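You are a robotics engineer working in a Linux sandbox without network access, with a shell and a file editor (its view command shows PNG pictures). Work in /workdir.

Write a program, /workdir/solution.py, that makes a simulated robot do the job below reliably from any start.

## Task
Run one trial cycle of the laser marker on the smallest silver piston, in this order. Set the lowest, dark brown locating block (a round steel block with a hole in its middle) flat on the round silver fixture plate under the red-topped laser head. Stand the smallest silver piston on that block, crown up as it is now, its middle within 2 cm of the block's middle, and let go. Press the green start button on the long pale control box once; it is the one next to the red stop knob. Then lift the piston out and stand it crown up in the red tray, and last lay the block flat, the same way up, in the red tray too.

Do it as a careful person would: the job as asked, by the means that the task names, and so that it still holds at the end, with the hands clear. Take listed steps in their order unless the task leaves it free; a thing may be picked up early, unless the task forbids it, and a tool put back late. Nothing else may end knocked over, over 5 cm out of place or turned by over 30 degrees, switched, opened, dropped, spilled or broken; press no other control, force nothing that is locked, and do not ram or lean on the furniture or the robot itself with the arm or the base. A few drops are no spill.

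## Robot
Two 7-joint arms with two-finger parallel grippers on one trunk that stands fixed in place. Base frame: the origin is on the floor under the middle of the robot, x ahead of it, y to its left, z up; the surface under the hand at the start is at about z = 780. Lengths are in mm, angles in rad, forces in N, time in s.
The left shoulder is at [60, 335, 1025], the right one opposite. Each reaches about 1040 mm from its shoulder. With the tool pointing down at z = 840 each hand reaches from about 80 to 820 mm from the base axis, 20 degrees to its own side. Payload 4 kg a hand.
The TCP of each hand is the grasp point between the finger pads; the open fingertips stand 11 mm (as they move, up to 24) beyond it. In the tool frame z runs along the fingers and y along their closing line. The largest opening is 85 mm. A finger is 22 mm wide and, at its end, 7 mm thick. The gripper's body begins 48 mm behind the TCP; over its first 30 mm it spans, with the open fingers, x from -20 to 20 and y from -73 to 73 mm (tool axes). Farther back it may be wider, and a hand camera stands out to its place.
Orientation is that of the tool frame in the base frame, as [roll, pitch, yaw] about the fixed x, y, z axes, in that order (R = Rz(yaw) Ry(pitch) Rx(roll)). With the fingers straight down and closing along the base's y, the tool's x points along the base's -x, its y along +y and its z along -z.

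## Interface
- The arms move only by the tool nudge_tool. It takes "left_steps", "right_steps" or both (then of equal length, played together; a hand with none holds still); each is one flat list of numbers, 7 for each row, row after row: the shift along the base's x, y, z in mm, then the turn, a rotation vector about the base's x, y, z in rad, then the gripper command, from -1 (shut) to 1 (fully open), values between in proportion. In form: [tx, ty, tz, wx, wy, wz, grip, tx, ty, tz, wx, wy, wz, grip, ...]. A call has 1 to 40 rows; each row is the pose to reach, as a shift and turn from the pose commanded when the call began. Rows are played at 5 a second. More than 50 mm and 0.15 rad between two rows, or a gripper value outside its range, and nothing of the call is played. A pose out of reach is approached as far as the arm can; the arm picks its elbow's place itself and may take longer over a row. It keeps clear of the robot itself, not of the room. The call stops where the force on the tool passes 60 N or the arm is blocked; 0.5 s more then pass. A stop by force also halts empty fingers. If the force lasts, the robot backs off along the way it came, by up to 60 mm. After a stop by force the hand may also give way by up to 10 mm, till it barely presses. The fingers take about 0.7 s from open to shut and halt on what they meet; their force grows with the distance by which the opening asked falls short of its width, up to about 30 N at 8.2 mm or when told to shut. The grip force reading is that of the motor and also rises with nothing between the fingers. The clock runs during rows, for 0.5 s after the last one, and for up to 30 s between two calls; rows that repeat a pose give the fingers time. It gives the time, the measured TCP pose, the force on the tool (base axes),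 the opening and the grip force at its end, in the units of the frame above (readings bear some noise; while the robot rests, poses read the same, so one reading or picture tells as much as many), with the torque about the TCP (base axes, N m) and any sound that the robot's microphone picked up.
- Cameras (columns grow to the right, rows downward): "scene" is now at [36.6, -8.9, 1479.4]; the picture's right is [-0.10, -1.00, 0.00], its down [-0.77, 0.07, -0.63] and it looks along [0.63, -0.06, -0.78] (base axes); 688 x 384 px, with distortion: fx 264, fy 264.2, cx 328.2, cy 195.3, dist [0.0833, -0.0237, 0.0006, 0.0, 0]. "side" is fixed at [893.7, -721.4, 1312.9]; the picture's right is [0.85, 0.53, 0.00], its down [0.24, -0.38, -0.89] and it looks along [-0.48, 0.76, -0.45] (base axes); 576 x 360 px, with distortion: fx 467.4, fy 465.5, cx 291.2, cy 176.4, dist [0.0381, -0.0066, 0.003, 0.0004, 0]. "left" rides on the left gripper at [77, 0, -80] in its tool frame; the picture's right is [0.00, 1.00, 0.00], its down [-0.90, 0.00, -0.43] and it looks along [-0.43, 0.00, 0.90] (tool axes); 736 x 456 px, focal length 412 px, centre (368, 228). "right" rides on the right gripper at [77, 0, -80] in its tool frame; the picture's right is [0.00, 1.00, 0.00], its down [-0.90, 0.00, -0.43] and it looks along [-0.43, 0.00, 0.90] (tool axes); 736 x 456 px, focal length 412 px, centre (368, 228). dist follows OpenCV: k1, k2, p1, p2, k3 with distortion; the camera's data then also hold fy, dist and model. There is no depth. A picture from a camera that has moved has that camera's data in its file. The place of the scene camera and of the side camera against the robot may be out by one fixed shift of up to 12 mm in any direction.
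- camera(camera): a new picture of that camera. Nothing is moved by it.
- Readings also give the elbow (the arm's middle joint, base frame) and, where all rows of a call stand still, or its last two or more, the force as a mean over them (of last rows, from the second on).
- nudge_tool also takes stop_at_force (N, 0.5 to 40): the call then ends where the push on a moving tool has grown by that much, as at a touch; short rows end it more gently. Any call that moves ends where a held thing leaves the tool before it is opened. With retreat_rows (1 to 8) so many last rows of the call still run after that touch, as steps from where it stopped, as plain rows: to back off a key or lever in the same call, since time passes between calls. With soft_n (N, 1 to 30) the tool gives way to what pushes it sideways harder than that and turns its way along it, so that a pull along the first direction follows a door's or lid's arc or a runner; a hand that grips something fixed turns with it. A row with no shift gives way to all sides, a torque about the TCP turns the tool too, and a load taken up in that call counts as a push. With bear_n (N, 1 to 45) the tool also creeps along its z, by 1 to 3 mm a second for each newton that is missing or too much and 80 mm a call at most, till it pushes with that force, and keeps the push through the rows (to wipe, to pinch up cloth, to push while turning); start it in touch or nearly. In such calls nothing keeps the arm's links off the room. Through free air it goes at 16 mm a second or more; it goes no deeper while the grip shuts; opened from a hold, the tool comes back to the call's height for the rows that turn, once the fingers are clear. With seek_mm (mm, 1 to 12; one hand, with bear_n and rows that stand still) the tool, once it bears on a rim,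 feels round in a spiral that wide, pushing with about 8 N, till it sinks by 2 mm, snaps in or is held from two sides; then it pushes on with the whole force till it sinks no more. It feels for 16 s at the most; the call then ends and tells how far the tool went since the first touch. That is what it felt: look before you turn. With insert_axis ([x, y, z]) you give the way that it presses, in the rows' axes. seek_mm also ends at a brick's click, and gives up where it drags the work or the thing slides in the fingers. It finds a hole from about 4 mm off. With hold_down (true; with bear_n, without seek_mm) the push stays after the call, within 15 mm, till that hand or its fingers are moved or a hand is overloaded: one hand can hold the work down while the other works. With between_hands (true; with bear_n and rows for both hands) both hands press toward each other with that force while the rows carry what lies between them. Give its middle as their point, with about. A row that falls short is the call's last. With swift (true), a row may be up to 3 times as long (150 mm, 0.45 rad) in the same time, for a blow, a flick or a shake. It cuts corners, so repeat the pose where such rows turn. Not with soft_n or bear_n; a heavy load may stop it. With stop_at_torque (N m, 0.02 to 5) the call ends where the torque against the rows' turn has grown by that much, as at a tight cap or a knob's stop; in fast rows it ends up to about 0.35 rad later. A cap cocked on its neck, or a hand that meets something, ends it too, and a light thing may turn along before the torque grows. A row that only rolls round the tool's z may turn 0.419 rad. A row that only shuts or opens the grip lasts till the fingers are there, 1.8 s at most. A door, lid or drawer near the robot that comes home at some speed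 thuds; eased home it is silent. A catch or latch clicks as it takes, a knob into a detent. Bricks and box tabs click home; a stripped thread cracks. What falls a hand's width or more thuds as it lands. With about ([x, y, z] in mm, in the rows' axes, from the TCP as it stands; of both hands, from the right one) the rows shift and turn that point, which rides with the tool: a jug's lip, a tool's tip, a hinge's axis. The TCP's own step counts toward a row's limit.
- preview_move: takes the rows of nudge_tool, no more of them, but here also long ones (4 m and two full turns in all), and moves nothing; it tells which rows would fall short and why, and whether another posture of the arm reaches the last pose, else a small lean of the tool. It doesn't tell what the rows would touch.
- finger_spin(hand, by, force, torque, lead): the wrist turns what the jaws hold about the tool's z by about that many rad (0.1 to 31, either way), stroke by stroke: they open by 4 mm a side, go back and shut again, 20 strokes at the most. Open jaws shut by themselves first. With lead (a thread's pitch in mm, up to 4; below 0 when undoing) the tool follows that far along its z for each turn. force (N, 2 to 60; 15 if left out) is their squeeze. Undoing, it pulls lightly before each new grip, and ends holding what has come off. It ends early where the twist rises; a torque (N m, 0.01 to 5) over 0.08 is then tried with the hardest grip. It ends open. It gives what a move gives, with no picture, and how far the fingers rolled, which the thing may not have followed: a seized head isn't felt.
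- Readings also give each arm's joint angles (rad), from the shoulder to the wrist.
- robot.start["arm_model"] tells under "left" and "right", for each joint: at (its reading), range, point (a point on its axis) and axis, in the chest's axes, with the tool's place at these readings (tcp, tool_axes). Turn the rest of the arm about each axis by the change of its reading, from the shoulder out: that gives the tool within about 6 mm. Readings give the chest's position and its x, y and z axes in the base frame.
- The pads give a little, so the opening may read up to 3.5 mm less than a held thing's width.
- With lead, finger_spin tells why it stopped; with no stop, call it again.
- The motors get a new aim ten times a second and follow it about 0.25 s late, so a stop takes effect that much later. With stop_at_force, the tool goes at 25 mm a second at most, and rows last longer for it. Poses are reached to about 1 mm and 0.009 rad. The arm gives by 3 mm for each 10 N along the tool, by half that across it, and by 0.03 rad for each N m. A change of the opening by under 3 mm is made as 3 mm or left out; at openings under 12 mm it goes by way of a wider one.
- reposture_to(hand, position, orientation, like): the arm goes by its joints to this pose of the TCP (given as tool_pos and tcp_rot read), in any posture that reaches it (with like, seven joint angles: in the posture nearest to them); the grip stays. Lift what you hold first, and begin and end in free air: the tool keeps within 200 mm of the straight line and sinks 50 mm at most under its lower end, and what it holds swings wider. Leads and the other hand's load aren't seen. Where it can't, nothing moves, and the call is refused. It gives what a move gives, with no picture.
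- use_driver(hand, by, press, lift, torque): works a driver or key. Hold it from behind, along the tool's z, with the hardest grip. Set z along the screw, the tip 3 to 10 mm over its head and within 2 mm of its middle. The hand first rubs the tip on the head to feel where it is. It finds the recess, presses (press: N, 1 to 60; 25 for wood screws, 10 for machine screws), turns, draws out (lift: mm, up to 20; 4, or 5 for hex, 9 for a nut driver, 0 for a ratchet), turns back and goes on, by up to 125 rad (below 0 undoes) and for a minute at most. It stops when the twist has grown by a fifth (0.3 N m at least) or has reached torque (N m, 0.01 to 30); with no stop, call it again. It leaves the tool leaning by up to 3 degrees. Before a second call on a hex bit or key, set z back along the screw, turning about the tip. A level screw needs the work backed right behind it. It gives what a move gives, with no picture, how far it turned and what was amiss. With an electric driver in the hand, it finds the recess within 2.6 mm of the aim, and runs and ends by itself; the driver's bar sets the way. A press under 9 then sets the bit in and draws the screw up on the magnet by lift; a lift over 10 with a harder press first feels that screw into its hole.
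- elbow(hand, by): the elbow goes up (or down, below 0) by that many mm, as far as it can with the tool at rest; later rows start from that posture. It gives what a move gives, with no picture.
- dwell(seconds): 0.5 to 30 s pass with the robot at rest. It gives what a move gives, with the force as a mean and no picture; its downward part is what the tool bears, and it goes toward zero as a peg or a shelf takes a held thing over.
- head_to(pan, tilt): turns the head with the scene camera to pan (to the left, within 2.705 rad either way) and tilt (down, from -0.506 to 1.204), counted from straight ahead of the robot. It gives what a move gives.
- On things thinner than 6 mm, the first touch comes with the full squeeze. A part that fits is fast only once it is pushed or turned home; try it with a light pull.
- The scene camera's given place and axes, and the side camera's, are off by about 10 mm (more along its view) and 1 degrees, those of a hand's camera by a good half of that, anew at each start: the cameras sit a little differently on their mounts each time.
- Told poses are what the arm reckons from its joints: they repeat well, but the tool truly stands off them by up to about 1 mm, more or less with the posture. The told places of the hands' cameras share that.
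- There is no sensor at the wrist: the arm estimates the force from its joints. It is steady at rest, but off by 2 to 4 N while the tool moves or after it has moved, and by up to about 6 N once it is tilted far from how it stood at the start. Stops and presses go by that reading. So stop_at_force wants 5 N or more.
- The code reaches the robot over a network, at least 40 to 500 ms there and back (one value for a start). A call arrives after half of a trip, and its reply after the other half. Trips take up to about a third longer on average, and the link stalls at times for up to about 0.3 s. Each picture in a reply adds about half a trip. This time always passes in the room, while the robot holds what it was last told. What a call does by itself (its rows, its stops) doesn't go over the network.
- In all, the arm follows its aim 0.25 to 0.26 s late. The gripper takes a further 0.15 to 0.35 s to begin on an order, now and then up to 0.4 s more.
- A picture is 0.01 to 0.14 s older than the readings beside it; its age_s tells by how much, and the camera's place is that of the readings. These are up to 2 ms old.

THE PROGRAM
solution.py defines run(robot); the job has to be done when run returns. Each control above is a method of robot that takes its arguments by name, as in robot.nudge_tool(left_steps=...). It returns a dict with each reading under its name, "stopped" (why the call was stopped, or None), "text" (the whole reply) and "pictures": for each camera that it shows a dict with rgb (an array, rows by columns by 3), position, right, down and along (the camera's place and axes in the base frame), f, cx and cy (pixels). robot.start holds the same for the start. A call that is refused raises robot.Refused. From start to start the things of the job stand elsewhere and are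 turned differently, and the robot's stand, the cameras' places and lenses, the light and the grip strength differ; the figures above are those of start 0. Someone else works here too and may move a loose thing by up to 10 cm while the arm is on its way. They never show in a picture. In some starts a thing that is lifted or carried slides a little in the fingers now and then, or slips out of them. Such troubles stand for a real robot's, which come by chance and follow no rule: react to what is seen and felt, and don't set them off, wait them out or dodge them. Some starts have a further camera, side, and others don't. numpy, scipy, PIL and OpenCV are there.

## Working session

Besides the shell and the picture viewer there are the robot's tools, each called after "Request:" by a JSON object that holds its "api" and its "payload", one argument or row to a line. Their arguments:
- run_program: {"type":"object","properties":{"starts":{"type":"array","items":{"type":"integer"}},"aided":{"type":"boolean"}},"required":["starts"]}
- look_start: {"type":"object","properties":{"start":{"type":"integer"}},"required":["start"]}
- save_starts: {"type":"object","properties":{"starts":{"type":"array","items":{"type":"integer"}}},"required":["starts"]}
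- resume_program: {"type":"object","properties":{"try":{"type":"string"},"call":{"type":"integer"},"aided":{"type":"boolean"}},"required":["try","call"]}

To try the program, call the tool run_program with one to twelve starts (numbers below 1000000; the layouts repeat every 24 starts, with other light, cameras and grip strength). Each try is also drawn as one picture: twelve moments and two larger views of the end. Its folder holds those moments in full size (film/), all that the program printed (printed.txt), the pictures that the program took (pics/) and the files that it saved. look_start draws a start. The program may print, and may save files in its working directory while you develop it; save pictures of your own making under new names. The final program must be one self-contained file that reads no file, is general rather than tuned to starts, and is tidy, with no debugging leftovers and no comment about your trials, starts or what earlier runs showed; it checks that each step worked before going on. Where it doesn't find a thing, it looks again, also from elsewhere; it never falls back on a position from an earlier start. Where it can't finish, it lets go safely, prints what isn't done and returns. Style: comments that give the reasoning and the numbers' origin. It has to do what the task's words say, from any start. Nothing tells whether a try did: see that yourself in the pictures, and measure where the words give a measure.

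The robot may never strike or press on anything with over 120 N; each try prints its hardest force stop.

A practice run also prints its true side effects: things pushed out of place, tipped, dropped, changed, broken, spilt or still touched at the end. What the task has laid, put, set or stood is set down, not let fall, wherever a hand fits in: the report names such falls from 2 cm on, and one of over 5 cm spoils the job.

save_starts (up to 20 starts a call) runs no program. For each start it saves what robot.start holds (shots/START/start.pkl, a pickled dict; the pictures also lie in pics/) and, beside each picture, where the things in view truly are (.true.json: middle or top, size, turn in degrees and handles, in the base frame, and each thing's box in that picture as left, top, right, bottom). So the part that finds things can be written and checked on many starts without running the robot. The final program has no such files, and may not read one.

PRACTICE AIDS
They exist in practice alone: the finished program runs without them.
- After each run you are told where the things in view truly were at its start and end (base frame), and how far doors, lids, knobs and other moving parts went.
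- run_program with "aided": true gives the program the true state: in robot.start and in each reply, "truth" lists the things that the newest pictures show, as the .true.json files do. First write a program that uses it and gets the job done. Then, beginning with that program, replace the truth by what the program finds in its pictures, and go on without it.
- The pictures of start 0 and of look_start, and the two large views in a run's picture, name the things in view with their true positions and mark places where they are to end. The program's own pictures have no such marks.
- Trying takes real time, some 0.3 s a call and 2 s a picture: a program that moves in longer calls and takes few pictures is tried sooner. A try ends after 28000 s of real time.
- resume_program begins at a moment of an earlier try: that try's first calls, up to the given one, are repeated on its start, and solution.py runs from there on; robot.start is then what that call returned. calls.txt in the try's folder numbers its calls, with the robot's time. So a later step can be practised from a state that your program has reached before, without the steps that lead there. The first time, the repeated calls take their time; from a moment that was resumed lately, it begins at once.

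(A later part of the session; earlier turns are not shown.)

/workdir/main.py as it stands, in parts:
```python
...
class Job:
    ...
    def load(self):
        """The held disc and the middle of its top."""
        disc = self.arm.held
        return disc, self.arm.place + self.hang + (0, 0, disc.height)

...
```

```bash
cd /workdir && sed -n 800,1200p main.py; cat shim.py; cat t6.py
```

```text
        # A last look, so as not to close on a thing that has been moved meanwhile.
        top = spot(self.look(), disc, top[2], near=top)
        if top is None or apart(top, arm.place) > 6:
            return False
        self.piston_handled |= disc is PISTON
        arm.jaws(0)
        if not (arm.grips() and abs(arm.width - 2 * disc.radius) < 4):    # the pads give a little
            return False
        arm.held, self.hang = disc, np.array([0, 0, -disc.grip])
        self.placed.pop(disc, None)
        return True

    def measure_hang(self):
        """See how the held thing sits, for it may slide far down the pads unfelt."""
        view, (disc, expected) = self.look(), self.load()
        for slide in (0, 20):
            top = spot(view, disc, expected[2] - slide, near=expected)
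            if top is not None:
                self.hang = top - (0, 0, disc.height) - self.arm.place
                break
        return view

    def carry(self, *corners, heading=None):
        """Take the held thing over these places, and return the view from the last.

        It goes in stages, shorter near obstacles, with a look after each: so neither a
        load that has slid nor a tray that has been moved leads to more than a brush.
        """
        arm, disc, corners = self.arm, self.arm.held, list(corners)
        heading = arm.heading if heading is None else heading
        while corners:
            here, ahead = arm.place[:2], apart(arm.place, corners[0])
            length = np.clip(self.room(here, disc) / 2, 40, 150)
            share = min(length, ahead) / (ahead + sum(map(apart, corners, corners[1:])) + 1e-6)
            goal = corners.pop(0) if ahead < length + 10 else here + (corners[0] - here) * length / ahead
            way = np.linspace(here, goal, 5)
            foot = max([BENCH + disc.carried] + [top + 14 for distance, top in self.obstacles(but=disc)
                                                 if distance(way).min() < disc.radius + 20])
            for _ in range(3):
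                level = min(foot - self.hang[2], HEADROOM if way[:, 0].max() > self.head_front() else np.inf)
                if level < arm.place[2] + 5:
                    break
                arm.move(at(here, level), step=12)
                self.inspect()
            arm.move(at(goal, level), step=25,
                     heading=arm.heading + (heading - arm.heading) * (share if corners else 1))
            view = self.inspect()
        return view

    def inspect(self):
        """Look at the load and at what shows of the tray."""
        view, disc = self.measure_hang(), self.arm.held
        if not self.tray_moved and tray_has_moved(view, self.tray, self.load(), self.control_box):
            self.tray_moved = True
            raise Hindered
        if -self.hang[2] > disc.grip + 10 and self.room(self.arm.place, disc) > 0:
            raise Hindered    # little of it is left between the pads: better grip it afresh
        return view

    def route(self, goal):
        """A way with one bend that keeps away from other things, should the load slip."""
        start, plate = self.arm.place[:2], self.tops[PLATE]
        obstacles = self.obstacles(but=self.arm.held)
        bends = [(start + goal) / 2] + [np.array([x, y])    # over the free front of the bench
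                                        for x in np.linspace(plate[0] - 440, plate[0] - 220, 8)
                                        for y in np.linspace(plate[1] - 620, plate[1] + 40, 18)]

        def cost(bend):
            total = 0.0
            for a, b in ((start, bend), (bend, goal)):
                points = np.linspace(a, b, 30)
                too_near = sum(np.clip(60 - distance(points), 0, 60).mean() for distance, _ in obstacles)
                total += apart(a, b) * (1 + 0.1 * too_near)
            return total

        return min(bends, key=cost), goal

    def set_down(self, foot, opening=FULL_OPENING):
        """Lower the held thing until it is borne, and let go if that is at the expected level."""
        arm, disc = self.arm, self.arm.held
        goal = foot - self.hang
        arm.move(at(goal, arm.place[2]), step=15)
        # Forces read up to 4 wrong in motion; the piston tips only under far more than 8.
        touched = arm.feel(goal + (0, 0, 8), force=8, step=6) or arm.feel(goal - (0, 0, 16), 7, 1.5)
        self.measure_hang()
        if not touched or abs(arm.place[2] + self.hang[2] - foot[2]) > 9:
            raise Hindered
        self.let_go(opening)
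        self.tops[disc] = foot + (0, 0, disc.height)

    def let_go(self, opening=FULL_OPENING):
        """Open, and rise straight out of the way."""
        arm = self.arm
        arm.held = None
        arm.jaws(opening)
        arm.move(at(arm.place, max(arm.place[2], HEADROOM - 2)), step=12)
        if opening < FULL_OPENING:
            arm.jaws(FULL_OPENING)

    def free_place(self, disc, tilt=TILT):
        """A place and heading on the bare front of the bench, roomy and near the hand."""
        obstacles, choices = self.obstacles(but=disc), []
        for back in (270, 330):
            for right in range(0, 500, 50):
                grasp = at(self.tops[PLATE][:2] - (back, right), BENCH + disc.grip)
                heading = np.clip(bearing(grasp), *self.arm.headings(grasp, tilt))
                hand_room = clearance(grasp, hand_axes(heading, tilt), FULL_OPENING, obstacles)
                choices.append((min(self.room(grasp, disc), 60) + 3 * min(hand_room, 25)
                                - 0.1 * apart(grasp, self.arm.place), heading, *grasp[:2]))
        _, heading, *xy = max(choices)
        return np.array(xy), heading

    def put_aside(self):
        """Stand the held thing on the nearest clear spot, from where it can be taken up afresh."""
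        arm, disc = self.arm, self.arm.held
        for _ in range(3):
            if self.room(arm.place, disc) <= 0:
                with suppress(Hindered):
                    self.leave_fixture()
                    xy, heading = self.free_place(disc)
                    self.carry(xy, heading=heading)
        arm.feel(at(arm.place, BENCH + disc.grip - 10), force=7, step=2)
        self.tops[disc] = at(arm.place, disc.usual_top)
        self.let_go()

    def stand_up(self, grasp, crown):
        """Turn the fallen piston a quarter turn toward upright; upside down it needs two.

        It is gripped across its axis with the wrist on the side that is to come on top.
        Swinging the wrist over, as far as the bench allows, turns it by 63 to 86 degrees,
        and it settles by itself. Where there is no room for that grip, it is only fetched
        to a free place, and turned at the next look.
        """
        arm, obstacles = self.arm, self.obstacles(but=PISTON, hollow_tray=True)
        above = grasp + (0, 0, 110)
        crown = bearing(grasp) + np.clip(unwrapped(crown, grasp) - bearing(grasp), -2.9, 2.9)
        tilts = [tilt for tilt in (-0.5, -0.3, -0.1) if grasp[0] < self.gate()[0] + 30
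                 and arm.at_ease(grasp, crown, tilt) and arm.at_ease(above, crown, tilt)
                 and clearance(grasp, hand_axes(crown, tilt), FULL_OPENING, obstacles) > 3]
        if tilts:
            arm.reposture(above, crown, tilts[0])
            arm.move(grasp + (0, 0, 55))
        else:
            self.go(grasp + (0, 0, 55), self.best_heading(PISTON, grasp, FULL_OPENING)[0])
        try:
            if not arm.feel(grasp, force=10, step=6):
                arm.jaws(0)
            if arm.grips():
                arm.held = PISTON
                arm.move(at(grasp, HEADROOM), step=12)
                if grasp[0] > self.head_front():
                    arm.move(at((self.gate()[0], grasp[1]), HEADROOM), step=20)
                xy, heading = self.free_place(PISTON, 1.0 if tilts else TILT)
                arm.move(at(xy, HEADROOM), heading=heading, tilt=0.0 if tilts else TILT)
                arm.move(at(xy, BENCH + 60), tilt=1.0 if tilts else TILT, step=12)
                arm.feel(at(xy, BENCH + 20), force=7, step=2)
        except Slipped:
            pass    # it lies near the hand, where the next look goes anyway
        self.tops[PISTON] = at(arm.place, PISTON.usual_top)
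        self.let_go()
        if tilts:
            arm.move(at(arm.place, HOVER))
            arm.reposture(*self.stand_off(self.tops[PISTON], HOVER, 30))

    def gate(self):
        """Straight before the plate: from here on the way in is free of the other pistons."""
        return self.tops[PLATE][:2] - (200, 0)

    def leave_fixture(self):
        if self.arm.place[0] > self.head_front():
            self.carry(np.array([self.gate()[0], self.arm.place[1]]))

    def seat(self, disc):
        """Where the disc's foot belongs in the fixture."""
        return at(self.tops[PLATE], PLATE.usual_top) if disc is BLOCK else self.tops[BLOCK]

    def bring_to_fixture(self, disc):
        seat = self.seat(disc)
        if self.arm.place[0] < self.gate()[0]:
            self.carry(*self.route(self.gate()), heading=0.0)
        view = self.carry(seat[:2] - (90, 0), heading=0.0)
        if disc is PISTON:    # from here the block shows beyond it
            block = spot(view, BLOCK, seat[2], near=seat)
            if block is None or apart(block, seat) > 8:
                del self.placed[BLOCK]
                raise Hindered
        self.carry(seat[:2])
        self.set_down(seat)

    def tray_slot(self, disc, opening):
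        """Foot place and heading in the tray: the piston at the far end, the block where there is room."""
        along = direction(self.tray[2])
        if along @ (self.tray[:2] - self.gate()) < 0:
            along = -along
        other = [self.tops[d] for d in (BLOCK, PISTON) if d is not disc and d in self.tops]
        choices = []
        for shift in np.arange(-55, 56, 5):
            foot = at(self.tray[:2] + shift * along, TRAY_FLOOR)
            heading, mark = self.best_heading(disc, foot + (0, 0, disc.grip), opening)
            room = min([apart(foot, top) - BLOCK.radius - PISTON.radius for top in other] + [25])
            preferred = 55 if disc is PISTON else -45
            choices.append((mark + room - 0.15 * abs(shift - preferred), heading, *foot))
        _, heading, *foot = max(choices)
        return np.array(foot), heading

    def bring_to_tray(self, disc):
        opening = min(2 * disc.radius + 10, FULL_OPENING)
        self.leave_fixture()
        foot, heading = self.tray_slot(disc, opening)
        self.carry(*self.route(foot[:2]), heading=heading)
        self.set_down(foot, opening)

    def stands_in(self, disc, place):
        """Whether the disc was last seen upright at the level and place where it belongs."""
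        foot = self.tops[disc] - (0, 0, disc.height)
        if place == 'fixture':    # half of the 20 that the task allows
            return apart(foot, self.seat(disc)) < 10 and abs(foot[2] - self.seat(disc)[2]) < 7
        return tray_gap(foot[:2], self.tray) < -disc.radius and abs(foot[2] - TRAY_FLOOR) < 7

    def transfer(self, disc, place):
        """One try at taking a disc to the fixture or the tray, checked by a look afterwards."""
        if self.tray_moved:
            self.find_tray()
        self.find(disc)
        try:
            if not self.pick(disc):
                self.let_go()
                if place == 'tray' and self.stands_in(disc, place):    # in a corner, out of reach
                    self.placed[disc] = place
                return
            try:
                (self.bring_to_fixture if place == 'fixture' else self.bring_to_tray)(disc)
            except Hindered:
                self.put_aside()
                return
        except Slipped:
            # It lies on the way just travelled; the next try finds it and starts over.
            self.tops[disc] = at(self.arm.place, disc.usual_top)
            self.let_go()
            return
        self.placed[disc] = place
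        self.check(place, disc)

    def check(self, place, disc):
        """See that what was set down stands right; in the tray also what was there before."""
        discs = [disc]
        if place == 'tray':
            self.find_tray()
            discs = [d for d in (BLOCK, PISTON) if self.placed.get(d) == place]
        for d in discs:
            del self.placed[d]
            self.find(d)
            if self.stands_in(d, place):
                self.placed[d] = place

    def press_start(self):
        """Press with the shut fingertips, on and on without lifting until the button clicks."""
        arm = self.arm
        top = self.find(BUTTON)
        arm.jaws(0)
        # The lowest edge of the shut, leaning fingertips is 5 ahead of the grasp point and 26 below.
        touch = at(top[:2] - 5 * direction(arm.heading), top[2] + 26)
        arm.move(touch + (0, 0, 12), step=15)
        # Hand and arm give about 1 for each newton, so each push adds little force.
        for depth in (23, 5, 5, 5, 5, 5, 5, 5):
            free = arm.play(arm.way([arm.place - (0, 0, depth)], step=1.5))
            self.pressed = 'click' in str(arm.reply.get('heard'))
            if self.pressed or not free or arm.reply['left_wrist_force'][2] > 45:
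                break
        if self.pressed:    # it clicks part way; take it to the end of its travel
            arm.play(arm.way([arm.place - (0, 0, 5)], step=1.5))
        arm.move(at(touch, HOVER), step=15)
        arm.jaws(FULL_OPENING)

    def open_steps(self):
        """The steps not yet done, in order, each as (words, action)."""
        def moves(place, *discs):
            return [(f'{disc.name} to the {place}', lambda disc=disc: self.transfer(disc, place))
                    for disc in discs if self.placed.get(disc) != place]

        marking = [*moves('fixture', BLOCK, PISTON), ('press start', self.press_start)]
        return ([] if self.pressed else marking) + moves('tray', PISTON, BLOCK)

    def work(self):
        self.prepare()
        for _ in range(40):    # five steps, and room to repeat each
            if not self.open_steps():
                return
            self.open_steps()[0][1]()
        raise Unfinished('too many tries')

    def withdraw(self):
        """Leave nothing in the hand, and the hand high and clear."""
        if self.arm.held:
            self.put_aside()
        self.arm.jaws(FULL_OPENING)
        self.go(at((min(self.arm.place[0], self.head_front()), self.arm.place[1]), HOVER + 40))


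def run(robot):
    job = Job(robot)
    for part in (job.work, job.withdraw):
        try:
            part()
        except (Unfinished, Slipped, robot.Refused) as trouble:
            print('Stopped:', trouble)
    left = [words for words, _ in job.open_steps()]
    print('Not done: ' + ', '.join(left) if left else 'The trial cycle is done.')


# ---- development logging (not part of the final program)
import pickle as _pk, time as _tm
_LOG=open('dev.txt','w')
def _say(*a): print(*a,file=_LOG,flush=True)
def _r(v):
    if isinstance(v,np.ndarray): return np.round(v,2 if v.size>3 or abs(v).max()<20 else 1).tolist()
    if isinstance(v,Disc): return v.name
    if isinstance(v,View): return 'V'
    if isinstance(v,(tuple,list)): return [_r(x) for x in v]
    if isinstance(v,(float,np.floating)): return round(float(v),2)
    return v
_N=[0]
def _wrap(o,name,args=True,post=None):
    f=getattr(o,name) if not isinstance(o,dict) else o[name]
    def g(*a,**k):
        b=a if isinstance(o,dict) else a[1:]
        try: r=f(*a,**k)
        except Exception as e:
            _say('!!',name,_r(b) if args else '',type(e).__name__,e); raise
        _say(name,_r(b) if args else '',{x:_r(y) for x,y in k.items()} if k and args else '','->',_r(r),post(*a) if post else '')
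        return r
    if isinstance(o,dict): o[name]=g
    else: setattr(o,name,g)
def _st(a,*_): 
    r=a.reply; return f"@{_r(a.place)} h{a.heading:.2f} t{r['t']} w{r['left_width']} F{r['left_wrist_force']} q{np.round(r['left_joint angles'],2).tolist()} {r.get('stopped') or ''} {r.get('heard') or ''} "+' '.join(x for x in r.get('text','').split('\n') if not x.startswith(('t:','left','right','chest','head','stopped')))
_wrap(Arm,'play',False,_st); _wrap(Arm,'jaws',True,_st); _wrap(Arm,'reposture',True,_st)
for _n in ('spot','spot_tray','spot_upturned_piston','spot_fallen_piston'): _wrap(globals(),_n)
_wrap(globals(),'fit_mount',False); _wrap(globals(),'tray_has_moved',False)
def _pic(j): _N[0]+=1; return f'pic{_N[0]}'
_wrap(Job,'look',True,_pic)
for _n in ('pick','set_down','tray_slot','stands_in','transfer','put_aside','press_start','prepare','survey','find','stand_up','free_place'): _wrap(Job,_n)
_wrap(Job,'route',False); _wrap(Job,'measure_hang',True,lambda j:_r(j.hang))
import re,glob,sys,numpy as np
for d in sorted(glob.glob(sys.argv[1])):
    Q=[];out=[]
    for l in open(d+'/dev.txt'):
        m=re.search(r'@(\[.*?\]) h(\S+) t(\S+).* q(\[.*?\])',l)
        if m: q=eval(m.group(4)); Q.append(q); last=(m.group(1),m.group(2),q)
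        if len(sys.argv)>2 and l.startswith(('pick','set_down','find [','reposture','prepare','press')): print(l[:22].strip(),*last)
    Q=np.array(Q); print(d[5:],'min',Q.min(0),'max',Q.max(0))
```

```bash
cd /workdir && python t6.py 'runs/010_*' ; python t6.py 'runs/010_start34' 1; python - <<'E'
import pickle,glob
s=pickle.load(open(sorted(glob.glob('shots/*/start.pkl'))[0],'rb'))
print(s['arm_model']['left'])
E
```

```text
010_start30 min [-1.5   0.1  -1.54  0.7  -2.25 -1.05 -0.55] max [1.59 1.22 0.84 2.37 0.56 1.42 2.56]
010_start31 min [-1.49  0.1  -1.51  1.21 -1.98 -0.69 -0.54] max [1.49 1.25 0.52 2.38 1.43 1.42 2.17]
010_start32 min [-1.52  0.1  -1.53  0.81 -0.4  -0.38 -0.7 ] max [1.6  1.21 0.67 2.36 0.67 1.43 1.64]
010_start33 min [-1.49  0.1  -1.61  1.18 -1.98 -0.99 -0.32] max [1.38 1.22 0.63 2.37 0.47 1.43 2.4 ]
010_start34 min [-1.89  0.1  -2.27  1.35 -1.83 -1.7  -0.33] max [0.78 1.89 0.34 2.37 0.39 1.43 3.06]
010_start35 min [-1.49  0.1  -1.6   1.2  -2.62 -0.62 -0.37] max [1.68 1.07 0.92 2.4  0.48 1.49 2.89]
010_start36 min [-1.54  0.1  -1.5   1.1  -0.19 -0.44 -0.48] max [1.37 1.3  0.36 2.36 0.54 1.49 1.64]
010_start37 min [-1.48  0.1  -1.49  0.91 -1.   -0.48 -0.32] max [1.28 1.19 0.61 2.37 0.34 1.43 1.68]
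reposture [[520, 310, [520.4, 310.0, 989.6] -0.01 [-0.12, 0.1, -0.2, 2.18, 0.29, 0.24, -0.33]
find ['fixture plate'] [609.9, 360.8, 964.9] 0.00 [-0.2, 0.33, -0.15, 1.97, -0.0, 0.21, 0.08]
find ['block']  -> [46 [445.1, 252.4, 940.5] -0.81 [-1.19, 0.48, -1.29, 2.29, -0.0, 0.25, 0.85]
find ['piston']  -> [3 [303.0, 393.1, 940.3] -1.20 [-1.89, 0.78, -1.52, 2.21, 0.19, 0.9, 1.47]
find ['start button'] [521.8, -199.7, 940.3] -0.86 [0.78, 0.66, -0.1, 1.48, 0.13, 0.38, -0.09]
find ['fixture plate'] [608.5, 359.9, 964.5] 0.00 [-0.18, 0.33, -0.13, 1.98, -0.04, 0.2, 0.11]
prepare []  -> None [608.5, 359.9, 964.5] 0.00 [-0.18, 0.33, -0.13, 1.98, -0.04, 0.2, 0.11]
find ['block']  -> [46 [441.9, 254.1, 940.7] -0.83 [-1.2, 0.48, -1.29, 2.29, -0.05, 0.27, 0.92]
pick ['block']  -> Tru [463.2, 227.7, 807.8] -0.87 [-0.7, 0.8, -0.78, 2.36, 0.09, -0.19, 0.97]
set_down [[743.9, 353. [743.3, 354.5, 869.5] 0.00 [0.04, 0.72, 0.16, 1.63, -0.69, 0.2, 0.68]
find ['block']  -> [74 [613.6, 354.3, 965.2] -0.00 [0.2, 0.34, 0.34, 1.97, -0.62, 0.27, 0.65]
find ['piston']  -> [3 [302.1, 390.1, 940.3] -1.23 [-1.27, 0.26, -0.42, 2.22, -0.52, 1.06, 2.41]
pick ['piston']  -> Tr [312.8, 362.4, 810.3] -1.30 [-1.14, 0.67, -0.46, 2.36, -0.56, 0.54, 2.57]
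find ['piston']  -> [3 [305.7, 391.7, 940.2] -1.30 [-1.25, 0.29, -0.45, 2.18, -0.47, 1.09, 2.4]
pick ['piston']  -> Tr [314.1, 362.8, 810.3] -1.30 [-1.15, 0.67, -0.48, 2.36, -0.56, 0.53, 2.55]
set_down [[746.0, 353. [746.9, 353.0, 869.5] -0.00 [-0.65, 1.1, -1.2, 1.59, -1.48, -0.84, 2.06]
find ['piston']  -> [7 [613.8, 352.4, 965.2] 0.00 [-0.92, 0.82, -1.44, 1.94, -1.66, -0.87, 1.99]
find ['start button'] [519.7, -203.2, 939.2] -0.86 [0.26, 1.06, -1.31, 1.46, -1.61, -0.97, 2.2]
press_start []  -> Non [535.0, -222.9, 939.1] -0.86 [0.31, 1.08, -1.29, 1.35, -1.65, -0.98, 2.28]
find ['piston']  -> [7 [614.4, 352.6, 965.4] -0.00 [-0.92, 0.82, -1.43, 1.94, -1.65, -0.86, 1.99]
pick ['piston']  -> Tr [746.8, 351.8, 852.4] 0.01 [-0.63, 1.12, -1.16, 1.61, -1.42, -0.81, 1.99]
set_down [[389.1, -95. [389.4, -95.0, 870.5] -0.48 [0.4, 0.86, -1.11, 2.03, -1.4, -1.07, 1.15]
find ['piston']  -> [3 [375.3, -68.9, 938.6] -1.09 [-0.11, 0.92, -1.54, 2.1, -1.56, -0.86, 2.05]
find ['block']  -> [74 [613.6, 354.0, 966.2] 0.00 [-0.93, 0.89, -1.52, 1.94, -1.61, -0.97, 1.98]
pick ['block']  -> Tru [744.8, 353.7, 816.9] 0.00 [-0.64, 1.22, -1.2, 1.63, -1.29, -0.87, 1.94]
010_start34 min [-1.89  0.1  -2.27  1.35 -1.83 -1.7  -0.33] max [0.78 1.89 0.34 2.37 0.39 1.43 3.06]
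{'at': [0.0274, 0.22218, -0.48154, 1.30603, 0.10263, 1.63712, 2.65011], 'range': [[-3.05433, 3.05433], [-2.19911, 2.19911], [-3.05433, 3.05433], [0.03491, 2.53073], [-3.05433, 3.05433], [-2.04204, 2.04204], [-3.05433, 3.05433]], 'point': [[60.0, 330.0, -128.4], [60.1, 335.4, 0.0], [106.7, 340.5, 205.2], [150.0, 333.6, 411.1], [330.3, 229.9, 425.6], [423.4, 179.8, 432.7], [423.4, 179.6, 265.2]], 'axis': [[0.0, 0.0, -1.0], [0.0274, 0.9996, 0.0], [0.2203, -0.006, 0.9754], [0.4758, 0.8736, -0.1021], [0.8795, -0.4712, 0.0667], [0.4722, 0.8815, 0.0002], [0.0005, -0.0001, -1.0]], 'slides': [False, False, False, False, False, False, False], 'tcp': [423.4, 179.6, 123.2], 'tool_axes': [[-1.0, 0.0003, -0.0005], [0.0003, 1.0, -0.0001], [0.0005, -0.0001, -1.0]]}
```

```bash
cd /workdir && python t6.py 'runs/010_start3[0-3]' 1 | cut -c1-130
```

```text
reposture [[520, 310, [520.1, 310.1, 990.1] 0.00 [-0.09, 0.1, -0.17, 2.18, 0.26, 0.25, -0.31]
find ['fixture plate'] [624.5, 252.1, 965.2] 0.00 [0.3, 0.36, 0.14, 1.92, 0.24, 0.24, -0.4]
find ['block']  -> [48 [464.1, -148.9, 939.8] -0.88 [0.77, 0.52, -0.15, 1.75, 0.33, 0.26, -0.3]
find ['piston']  -> [3 [356.4, 163.6, 939.9] -1.45 [-1.06, 0.75, -1.54, 2.26, 0.39, 0.54, 0.81]
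find ['start button'] [519.0, -299.9, 940.8] -0.94 [0.81, 0.84, -0.26, 1.14, 0.34, 0.56, -0.22]
find ['fixture plate'] [620.5, 256.1, 964.8] 0.00 [0.28, 0.35, 0.12, 1.93, 0.29, 0.24, -0.44]
prepare []  -> None [620.5, 256.1, 964.8] 0.00 [0.28, 0.35, 0.12, 1.93, 0.29, 0.24, -0.44]
find ['block']  -> [48 [467.5, -147.4, 941.1] -0.86 [0.74, 0.52, -0.19, 1.76, 0.39, 0.26, -0.35]
pick ['block']  -> Tru [483.7, -167.2, 809.4] -0.89 [0.84, 0.79, -0.01, 1.77, 0.4, -0.05, -0.36]
set_down [[744.0, 256. [744.3, 259.0, 870.9] -0.00 [0.15, 0.73, 0.02, 1.61, 0.34, 0.19, -0.44]
find ['block']  -> [74 [613.9, 256.6, 965.2] 0.00 [0.29, 0.34, 0.12, 1.94, 0.28, 0.25, -0.44]
find ['piston']  -> [3 [357.8, 169.5, 940.0] -1.45 [-1.08, 0.73, -1.52, 2.26, 0.33, 0.55, 0.88]
pick ['piston']  -> Tr [361.4, 140.0, 809.2] -1.49 [-0.62, 0.87, -0.94, 2.36, 0.56, 0.09, 0.88]
find ['piston']  -> [4 [434.2, 223.3, 940.3] -0.92 [-1.15, 0.55, -1.36, 2.28, 0.25, 0.29, 0.64]
pick ['piston']  -> Tr [454.8, 195.7, 809.3] -0.96 [-0.56, 0.76, -0.71, 2.36, 0.35, -0.2, 0.68]
set_down [[745.6, 257. [747.6, 258.0, 868.9] 0.00 [0.38, 0.76, 0.39, 1.6, -0.72, 0.26, 0.48]
find ['piston']  -> [7 [613.5, 258.2, 965.3] -0.00 [0.74, 0.4, 0.73, 1.96, -0.66, 0.29, 0.45]
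find ['start button'] [522.1, -302.2, 940.8] -0.94 [1.15, 0.85, 0.45, 1.13, -0.58, 0.63, 0.37]
press_start []  -> Non [536.2, -321.7, 940.5] -0.94 [1.13, 0.91, 0.46, 1.01, -0.57, 0.69, 0.33]
find ['piston']  -> [7 [613.4, 257.7, 964.8] -0.00 [0.7, 0.39, 0.68, 1.97, -0.62, 0.27, 0.41]
pick ['piston']  -> Tr [746.5, 257.7, 851.5] 0.00 [0.36, 0.78, 0.36, 1.62, -0.8, 0.2, 0.56]
set_down [[350.5, -440 [350.3, -439.6, 869.6] -0.62 [1.21, 1.17, -0.52, 0.73, -2.06, -1.01, 1.96]
find ['piston']  -> [3 [340.6, -412.3, 941.6] -1.18 [0.89, 0.99, -0.82, 1.05, -2.13, -0.79, 2.56]
find ['block']  -> [74 [613.3, 257.8, 964.9] -0.00 [-0.14, 0.38, -0.42, 1.94, -2.25, -0.34, 2.17]
pick ['block']  -> Tru [744.9, 257.8, 815.8] 0.01 [0.07, 0.83, -0.11, 1.63, -1.88, -0.17, 1.81]
set_down [[385.6, -357 [384.5, -359.3, 870.6] -1.96 [1.07, 1.05, 0.39, 0.94, -1.04, 1.08, 1.52]
find ['block']  -> [38 [373.3, -330.4, 940.0] -1.18 [1.49, 0.79, 0.71, 1.39, -0.99, 0.64, 0.77]
find ['piston']  -> [3 [340.2, -412.0, 940.6] -1.21 [1.55, 0.94, 0.79, 1.11, -0.95, 0.75, 0.54]
010_start30 min [-1.5   0.1  -1.54  0.7  -2.25 -1.05 -0.55] max [1.59 1.22 0.84 2.37 0.56 1.42 2.56]
reposture [[520, 310, [520.3, 309.9, 990.6] -0.00 [-0.17, 0.1, -0.25, 2.17, 0.28, 0.25, -0.32]
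find ['fixture plate'] [613.1, 306.9, 964.3] 0.01 [0.06, 0.33, 0.01, 1.97, 0.11, 0.21, -0.16]
find ['block']  -> [42 [402.9, 12.5, 940.0] -0.76 [0.74, 0.22, -0.0, 2.26, 0.22, 0.04, -0.22]
find ['piston']  -> [4 [456.6, 169.6, 939.6] -0.63 [-0.59, 0.28, -0.95, 2.32, 0.28, 0.06, 0.08]
find ['start button'] [516.0, -248.2, 938.3] -0.90 [0.7, 0.76, -0.36, 1.35, 0.54, 0.48, -0.39]
find ['fixture plate'] [611.0, 307.2, 965.4] 0.00 [-0.07, 0.33, -0.17, 1.97, 0.41, 0.23, -0.44]
prepare []  -> None [611.0, 307.2, 965.4] 0.00 [-0.07, 0.33, -0.17, 1.97, 0.41, 0.23, -0.44]
find ['block']  -> [42 [401.8, 13.9, 940.8] -0.75 [0.62, 0.21, -0.14, 2.25, 0.52, 0.06, -0.51]
pick ['block']  -> Tru [421.9, -7.4, 807.7] -1.06 [0.52, 0.64, -0.08, 2.26, 0.63, -0.41, -0.16]
set_down [[740.5, 306. [740.6, 306.3, 868.7] -0.00 [0.02, 0.72, -0.02, 1.64, 0.18, 0.16, -0.2]
find ['block']  -> [74 [610.0, 305.6, 965.7] -0.00 [0.07, 0.32, 0.01, 1.97, 0.14, 0.22, -0.19]
find ['piston']  -> [4 [457.5, 169.8, 939.6] -0.59 [-0.52, 0.25, -0.86, 2.33, 0.07, 0.04, 0.26]
pick ['piston']  -> Tr [482.5, 152.3, 809.9] -0.68 [-0.09, 0.66, -0.42, 2.37, 0.1, -0.42, 0.41]
set_down [[740.9, 307. [741.2, 308.4, 868.7] -0.01 [0.12, 0.72, 0.13, 1.64, -0.32, 0.17, 0.26]
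find ['piston']  -> [7 [610.2, 306.4, 964.6] 0.00 [0.28, 0.33, 0.28, 1.98, -0.28, 0.22, 0.2]
find ['start button'] [519.1, -250.6, 940.0] -0.91 [0.95, 0.73, 0.1, 1.33, -0.16, 0.46, 0.13]
press_start []  -> Non [533.5, -272.3, 939.7] -0.91 [0.96, 0.79, 0.1, 1.21, -0.15, 0.52, 0.1]
find ['piston']  -> [7 [610.8, 307.7, 965.2] 0.00 [0.24, 0.32, 0.24, 1.98, -0.26, 0.22, 0.2]
pick ['piston']  -> Tr [741.1, 307.0, 853.0] 0.01 [0.11, 0.74, 0.11, 1.65, -0.29, 0.12, 0.21]
reposture [[446.0, 193 [446.5, 193.4, 919.5] -3.14 [-0.28, 0.38, -0.91, 2.08, 0.75, 0.7, 2.03]
reposture [[449.4, 227 [449.5, 227.4, 940.1] -0.79 [-0.85, 0.28, -0.89, 2.3, -0.82, 0.31, 1.56]
find ['piston']  -> [4 [449.5, 227.0, 939.5] -0.78 [-0.86, 0.29, -0.9, 2.3, -0.83, 0.31, 1.57]
pick ['piston']  -> Tr [470.0, 206.4, 809.5] -0.85 [-0.73, 0.91, -1.0, 2.35, -0.74, -0.33, 1.72]
set_down [[284.0, -199 [284.7, -198.3, 870.5] -1.17 [0.54, 0.8, -0.97, 2.0, -1.34, -0.61, 1.59]
find ['piston']  -> [2 [272.7, -172.3, 939.8] -1.18 [0.43, 0.61, -1.07, 2.0, -1.71, -0.56, 1.88]
find ['block']  -> [74 [609.9, 306.7, 966.8] 0.01 [-0.6, 0.48, -0.91, 1.95, -1.98, -0.48, 2.05]
pick ['block']  -> Tru [741.2, 307.7, 816.2] 0.01 [-0.27, 0.9, -0.52, 1.65, -1.53, -0.38, 1.7]
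find ['block']  -> [43 [423.6, 220.5, 939.8] -0.95 [-1.09, 0.39, -1.17, 2.3, -0.48, 0.33, 1.4]
pick ['block']  -> Tru [440.1, 219.3, 807.8] -1.03 [-0.77, 0.84, -0.87, 2.36, -0.29, -0.1, 1.5]
set_down [[284.1, -99. [285.6, -97.7, 870.3] -1.55 [0.27, 0.61, -0.77, 2.19, -0.58, -0.02, 1.31]
find ['block']  -> [28 [274.8, -71.1, 940.2] -1.25 [0.6, 0.23, -0.43, 2.26, -0.76, 0.08, 1.0]
find ['piston']  -> [2 [273.3, -171.7, 939.6] -1.17 [1.33, 0.36, 0.22, 2.03, -0.6, 0.16, 0.58]
010_start31 min [-1.49  0.1  -1.51  1.21 -1.98 -0.69 -0.54] max [1.49 1.25 0.52 2.38 1.43 1.42 2.17]
reposture [[520, 310, [520.3, 309.5, 989.8] 0.00 [-0.13, 0.1, -0.21, 2.17, 0.25, 0.25, -0.3]
find ['fixture plate'] [662.5, 258.4, 966.7] 0.00 [0.22, 0.43, 0.08, 1.79, 0.17, 0.3, -0.3]
find ['block']  -> [49 [469.6, 49.0, 940.0] -0.62 [0.54, 0.27, -0.07, 2.17, 0.26, 0.07, -0.24]
find ['piston']  -> [4 [431.8, 338.4, 939.7] -0.73 [-1.52, 0.71, -1.51, 2.27, 0.56, 0.42, 0.45]
find ['start button'] [567.9, -301.0, 940.1] -0.90 [0.7, 0.95, -0.49, 0.97, 0.6, 0.69, -0.33]
find ['fixture plate'] [665.6, 259.1, 965.1] 0.00 [0.05, 0.45, -0.16, 1.78, 0.53, 0.33, -0.63]
prepare []  -> None [665.6, 259.1, 965.1] 0.00 [0.05, 0.45, -0.16, 1.78, 0.53, 0.33, -0.63]
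find ['block']  -> [49 [468.6, 51.8, 940.2] -0.61 [0.48, 0.27, -0.15, 2.17, 0.66, 0.09, -0.65]
pick ['block']  -> Tru [491.2, 33.0, 809.3] -0.58 [0.87, 0.66, 0.36, 2.22, 0.5, -0.38, -0.6]
set_down [[794.6, 256. [793.9, 257.9, 870.6] 0.00 [0.05, 0.83, -0.13, 1.4, 0.53, 0.32, -0.57]
find ['block']  -> [79 [664.5, 255.5, 965.7] 0.00 [0.1, 0.44, -0.1, 1.78, 0.46, 0.33, -0.57]
find ['piston']  -> [4 [434.0, 336.2, 939.9] -0.73 [-1.51, 0.68, -1.48, 2.27, 0.49, 0.39, 0.51]
pick ['piston']  -> Tr [456.0, 315.6, 811.9] -0.78 [-0.96, 0.78, -0.77, 2.36, 0.66, -0.12, 0.52]
set_down [[795.6, 257. [796.5, 258.7, 870.5] 0.00 [0.27, 0.83, 0.27, 1.4, -0.38, 0.32, 0.17]
find ['piston']  -> [7 [664.3, 257.7, 964.4] -0.00 [0.46, 0.45, 0.41, 1.79, -0.31, 0.31, 0.12]
find ['start button'] [571.3, -302.9, 940.1] -0.89 [0.97, 0.91, 0.2, 0.97, -0.24, 0.65, 0.14]
press_start []  -> Non [585.6, -320.9, 940.4] -0.89 [0.96, 0.98, 0.19, 0.82, -0.22, 0.74, 0.11]
find ['piston']  -> [7 [664.9, 259.3, 964.8] -0.00 [0.44, 0.45, 0.39, 1.8, -0.28, 0.3, 0.1]
pick ['piston']  -> Tr [796.3, 258.8, 854.8] 0.01 [0.28, 0.86, 0.27, 1.41, -0.38, 0.29, 0.16]
set_down [[470.8, -205 [469.4, -207.7, 869.9] -1.89 [0.25, 1.1, -0.95, 1.22, 0.31, 0.8, 1.01]
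find ['piston']  -> [4 [453.5, -181.8, 939.8] -0.94 [0.78, 0.55, -0.17, 1.69, 0.22, 0.29, -0.15]
find ['block']  -> [79 [664.4, 258.0, 965.0] 0.01 [0.28, 0.44, 0.16, 1.79, 0.1, 0.3, -0.25]
pick ['block']  -> Tru [795.0, 257.4, 818.5] 0.02 [0.18, 0.9, 0.09, 1.44, 0.09, 0.18, -0.24]
set_down [[393.9, -158 [391.5, -159.1, 869.7] -0.53 [1.57, 0.67, 0.63, 1.89, -0.21, 0.14, -0.42]
find ['block']  -> [39 [376.7, -134.6, 940.0] -0.95 [1.04, 0.39, 0.08, 1.98, -0.16, 0.14, 0.13]
find ['piston']  -> [4 [453.5, -182.3, 940.6] -0.92 [0.96, 0.54, 0.08, 1.69, -0.15, 0.29, 0.14]
010_start32 min [-1.52  0.1  -1.53  0.81 -0.4  -0.38 -0.7 ] max [1.6  1.21 0.67 2.36 0.67 1.43 1.64]
reposture [[520, 310, [520.1, 309.7, 990.5] 0.00 [-0.09, 0.1, -0.18, 2.18, 0.27, 0.25, -0.32]
find ['fixture plate'] [616.0, 309.7, 964.8] 0.00 [0.03, 0.34, -0.02, 1.95, 0.13, 0.23, -0.16]
find ['block']  -> [26 [276.4, 88.7, 940.3] -1.86 [-0.76, 0.72, -1.51, 2.26, 0.23, 0.58, 1.06]
find ['piston']  -> [2 [279.9, 257.8, 940.6] -1.89 [-1.32, 0.9, -1.61, 2.21, 0.31, 1.0, 1.4]
find ['start button'] [522.5, -249.7, 939.3] -0.90 [0.78, 0.75, -0.21, 1.32, 0.29, 0.46, -0.2]
find ['fixture plate'] [611.2, 313.2, 965.5] 0.00 [0.02, 0.32, -0.02, 1.97, 0.13, 0.22, -0.16]
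prepare []  -> None [611.2, 313.2, 965.5] 0.00 [0.02, 0.32, -0.02, 1.97, 0.13, 0.22, -0.16]
find ['block']  -> [26 [275.5, 87.1, 940.5] -1.87 [-0.75, 0.7, -1.5, 2.26, 0.23, 0.58, 1.05]
pick ['block']  -> Tru [264.2, 60.8, 807.7] -1.93 [-0.3, 0.89, -0.95, 2.37, 0.47, 0.13, 1.06]
find ['block']  -> [38 [376.6, 196.0, 939.7] -1.29 [-1.16, 0.65, -1.46, 2.27, 0.2, 0.48, 0.96]
pick ['block']  -> Tru [388.4, 164.2, 808.7] -1.34 [-0.66, 0.84, -0.89, 2.36, 0.39, 0.02, 0.98]
set_down [[743.2, 307. [742.6, 308.1, 870.1] 0.00 [0.18, 0.72, 0.23, 1.63, -0.6, 0.2, 0.5]
find ['block']  -> [74 [613.0, 307.7, 964.7] 0.00 [0.38, 0.34, 0.42, 1.98, -0.5, 0.25, 0.42]
find ['piston']  -> [2 [276.1, 258.3, 939.1] -1.91 [-0.91, 0.31, -0.67, 2.22, -0.39, 1.07, 2.4]
pick ['piston']  -> Tr [266.5, 229.3, 810.1] -2.00 [-0.68, 0.71, -0.61, 2.37, -0.29, 0.52, 2.4]
set_down [[744.3, 308. [744.5, 308.0, 870.0] -0.00 [-0.55, 1.05, -1.12, 1.6, -1.5, -0.8, 1.97]
find ['piston']  -> [7 [613.3, 307.9, 965.0] -0.00 [-0.78, 0.74, -1.34, 1.94, -1.67, -0.84, 1.88]
find ['start button'] [519.9, -252.6, 939.2] -0.91 [0.37, 1.09, -1.26, 1.3, -1.67, -0.96, 2.32]
press_start []  -> Non [534.9, -272.1, 938.9] -0.91 [0.43, 1.12, -1.26, 1.18, -1.69, -0.99, 2.39]
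find ['piston']  -> [7 [613.2, 307.6, 965.2] -0.00 [-0.78, 0.73, -1.33, 1.94, -1.68, -0.81, 1.88]
pick ['piston']  -> Tr [745.0, 307.0, 852.7] 0.01 [-0.52, 1.06, -1.07, 1.61, -1.45, -0.78, 1.9]
find ['piston']  -> [6 [612.4, 306.1, 964.6] 0.00 [-0.77, 0.72, -1.31, 1.94, -1.69, -0.81, 1.87]
pick ['piston']  -> Tr [669.8, 294.6, 814.7] 0.00 [-0.54, 1.04, -1.03, 1.9, -1.19, -0.8, 1.53]
set_down [[355.1, -133 [354.6, -134.2, 869.8] -1.99 [0.46, 0.71, -0.34, 1.72, -0.64, 0.66, 1.78]
find ['piston']  -> [3 [338.1, -108.5, 940.0] -0.97 [1.29, 0.31, 0.33, 2.12, -0.66, 0.12, 0.6]
find ['block']  -> [74 [613.3, 308.0, 965.4] -0.00 [0.52, 0.36, 0.62, 1.98, -0.78, 0.32, 0.68]
pick ['block']  -> Tru [743.5, 306.7, 816.4] 0.00 [0.16, 0.82, 0.17, 1.66, -0.98, 0.07, 0.87]
find ['block']  -> [71 [613.5, 302.2, 964.9] -0.00 [0.55, 0.36, 0.63, 1.98, -0.74, 0.28, 0.63]
pick ['block']  -> Tru [715.8, 301.6, 816.1] 0.00 [0.09, 0.78, 0.04, 1.75, -0.92, -0.02, 0.85]
find ['block']  -> [47 [444.3, 126.0, 940.0] -0.48 [0.17, 0.17, -0.36, 2.34, -1.78, -0.08, 1.78]
pick ['block']  -> Tru [470.7, 110.8, 809.7] -0.68 [-0.21, 0.8, -0.8, 2.36, -0.58, -0.55, 1.04]
set_down [[440.9, -160 [440.8, -161.0, 870.6] -0.32 [0.75, 0.78, -0.6, 1.7, -1.72, -0.85, 1.27]
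find ['block']  -> [44 [422.4, -138.0, 938.5] -0.91 [0.29, 0.65, -0.94, 1.85, -1.83, -0.54, 2.03]
find ['piston']  -> [3 [337.2, -109.4, 941.4] -0.91 [0.38, 0.47, -0.91, 2.08, -1.69, -0.49, 1.68]
010_start33 min [-1.49  0.1  -1.61  1.18 -1.98 -0.99 -0.32] max [1.38 1.22 0.63 2.37 0.47 1.43 2.4 ]
```

```bash
cd /workdir && tail -32 runs/010_start34/dev.txt | cut -c1-260; cat ev.sh lg.sh
```

```text
play   -> True @[436.5, 53.9, 869.3] h-1.52 t288.4 w72.0 F[-1.5, 0.0, -9.5] q[-0.3, 1.87, -2.24, 2.04, -1.51, -1.67, 3.06]   
play   -> True @[435.5, 52.1, 869.4] h-1.52 t289.3 w72.0 F[0.1, -0.9, -8.9] q[-0.29, 1.88, -2.26, 2.04, -1.5, -1.69, 3.05]   
play   -> True @[435.4, 52.7, 868.7] h-1.52 t290.2 w72.0 F[-0.3, 0.0, -9.3] q[-0.28, 1.89, -2.27, 2.04, -1.5, -1.7, 3.06]   
!! transfer ['block', 'tray'] Unfinished the hand did not get to [434.  46. 869.]
free_place ['block']  -> [[473.9, 153.7], -0.77] 
play   -> True @[449.7, 88.9, 868.7] h-1.25 t292.2 w72.0 F[-0.2, -0.6, -10.1] q[-0.42, 1.8, -2.15, 2.16, -1.44, -1.6, 2.77]   
look []  -> V pic86
spot ['V', 'block', 873.59] {'near': [450.6, 88.2, 873.6]} -> [450.2, 87.7, 873.9] 
measure_hang []  -> V [0.5, -1.2, -28.8]
tray_has_moved   -> False 
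play   -> True @[463.7, 126.8, 868.9] h-0.96 t293.8 w72.0 F[-1.4, 0.5, -10.1] q[-0.48, 1.77, -2.14, 2.26, -1.35, -1.66, 2.46]   
look []  -> V pic87
spot ['V', 'block', 874.07] {'near': [464.2, 125.6, 874.1]} -> [464.0, 126.2, 867.5] 
measure_hang []  -> V [0.3, -0.6, -35.4]
tray_has_moved   -> False 
play   -> True @[463.4, 125.9, 875.9] h-0.97 t294.9 w72.0 F[0.3, 1.3, -12.1] q[-0.48, 1.75, -2.14, 2.26, -1.36, -1.66, 2.45]   
look []  -> V pic88
spot ['V', 'block', 874.48] {'near': [463.7, 125.3, 874.5]} -> [463.7, 125.4, 873.9] 
measure_hang []  -> V [0.3, -0.5, -36.0]
tray_has_moved   -> False 
play   -> True @[474.7, 154.7, 876.0] h-0.77 t296.2 w72.0 F[-3.0, -0.6, -10.0] q[-0.52, 1.69, -2.09, 2.31, -1.31, -1.67, 2.23]   
look []  -> V pic89
spot ['V', 'block', 874.02] {'near': [475.0, 154.2, 874.0]} -> [474.7, 153.9, 874.3] 
measure_hang []  -> V [0.0, -0.8, -35.7]
tray_has_moved   -> False 
play   -> False @[474.2, 154.7, 815.0] h-0.77 t303.9 w72.0 F[0.0, -1.1, -8.0] q[-0.55, 1.82, -1.95, 2.36, -1.13, -1.63, 2.27] stopped in row 34 (left hand): the force on the tool changed by as much as was asked; the commanded pose now lies on the row's line, a
jaws [85.0]  -> None @[474.5, 154.6, 815.1] h-0.77 t305.4 w85.1 F[-0.7, 0.1, 0.9] q[-0.55, 1.82, -1.94, 2.36, -1.13, -1.63, 2.27]   
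play   -> True @[473.9, 154.1, 870.2] h-0.77 t307.0 w85.1 F[0.0, -0.5, -2.0] q[-0.53, 1.69, -2.06, 2.32, -1.3, -1.65, 2.23]   
put_aside []  -> None 
jaws [85.0]  -> None @[473.9, 154.1, 870.4] h-0.77 t308.1 w85.1 F[0.4, -0.9, -2.3] q[-0.53, 1.69, -2.06, 2.32, -1.3, -1.65, 2.23]   
play   -> True @[474.1, 154.4, 896.8] h-0.77 t309.3 w85.1 F[-1.2, 0.3, -0.3] q[-0.52, 1.62, -2.12, 2.29, -1.37, -1.66, 2.23]   
play   -> True @[473.7, 153.9, 979.9] h-0.76 t310.7 w85.1 F[-0.2, -1.3, -0.6] q[-0.51, 1.46, -2.27, 2.16, -1.56, -1.69, 2.25]   
#!/bin/bash
# ev.sh run-prefix: notable events of each try
for d in runs/$1_start*; do echo "== $d $(tail -1 $d/printed.txt)"; ./lg.sh ${d#runs/} | grep -E "!!|put_aside|stand_up|pick .* False|stands_in.*False|has_moved.*True|LOST|blocked|fell short|thud|reposture" | grep -v "^1:reposture" | cut -c1-130
grep measure_hang $d/dev.txt | awk -F'[][,]' '{z=$(NF-1); if (z<-34||z>-24) printf "%s ",z} END{print ""}'; grep -c "click" $d/dev.txt | sed 's/^/clicks /'; grep -B1 "^measure_hang" $d/dev.txt | grep -c "> None" | sed 's/^/unseen /'; done
#!/bin/bash
# lg.sh run [from] [to]: compact log
sed -E 's/ q\[[^]]*\]//; s/stopped in row ([0-9]+) \(left hand\): the force on the tool changed.*/STOP\1/; s/stopped in row ([0-9]+) \(left hand\): the held.*/LOST\1/; s/ +/ /g' runs/$1/dev.txt | grep -n "" | sed -n "${2:-1},${3:-9999}p" | cut -c1-170
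```

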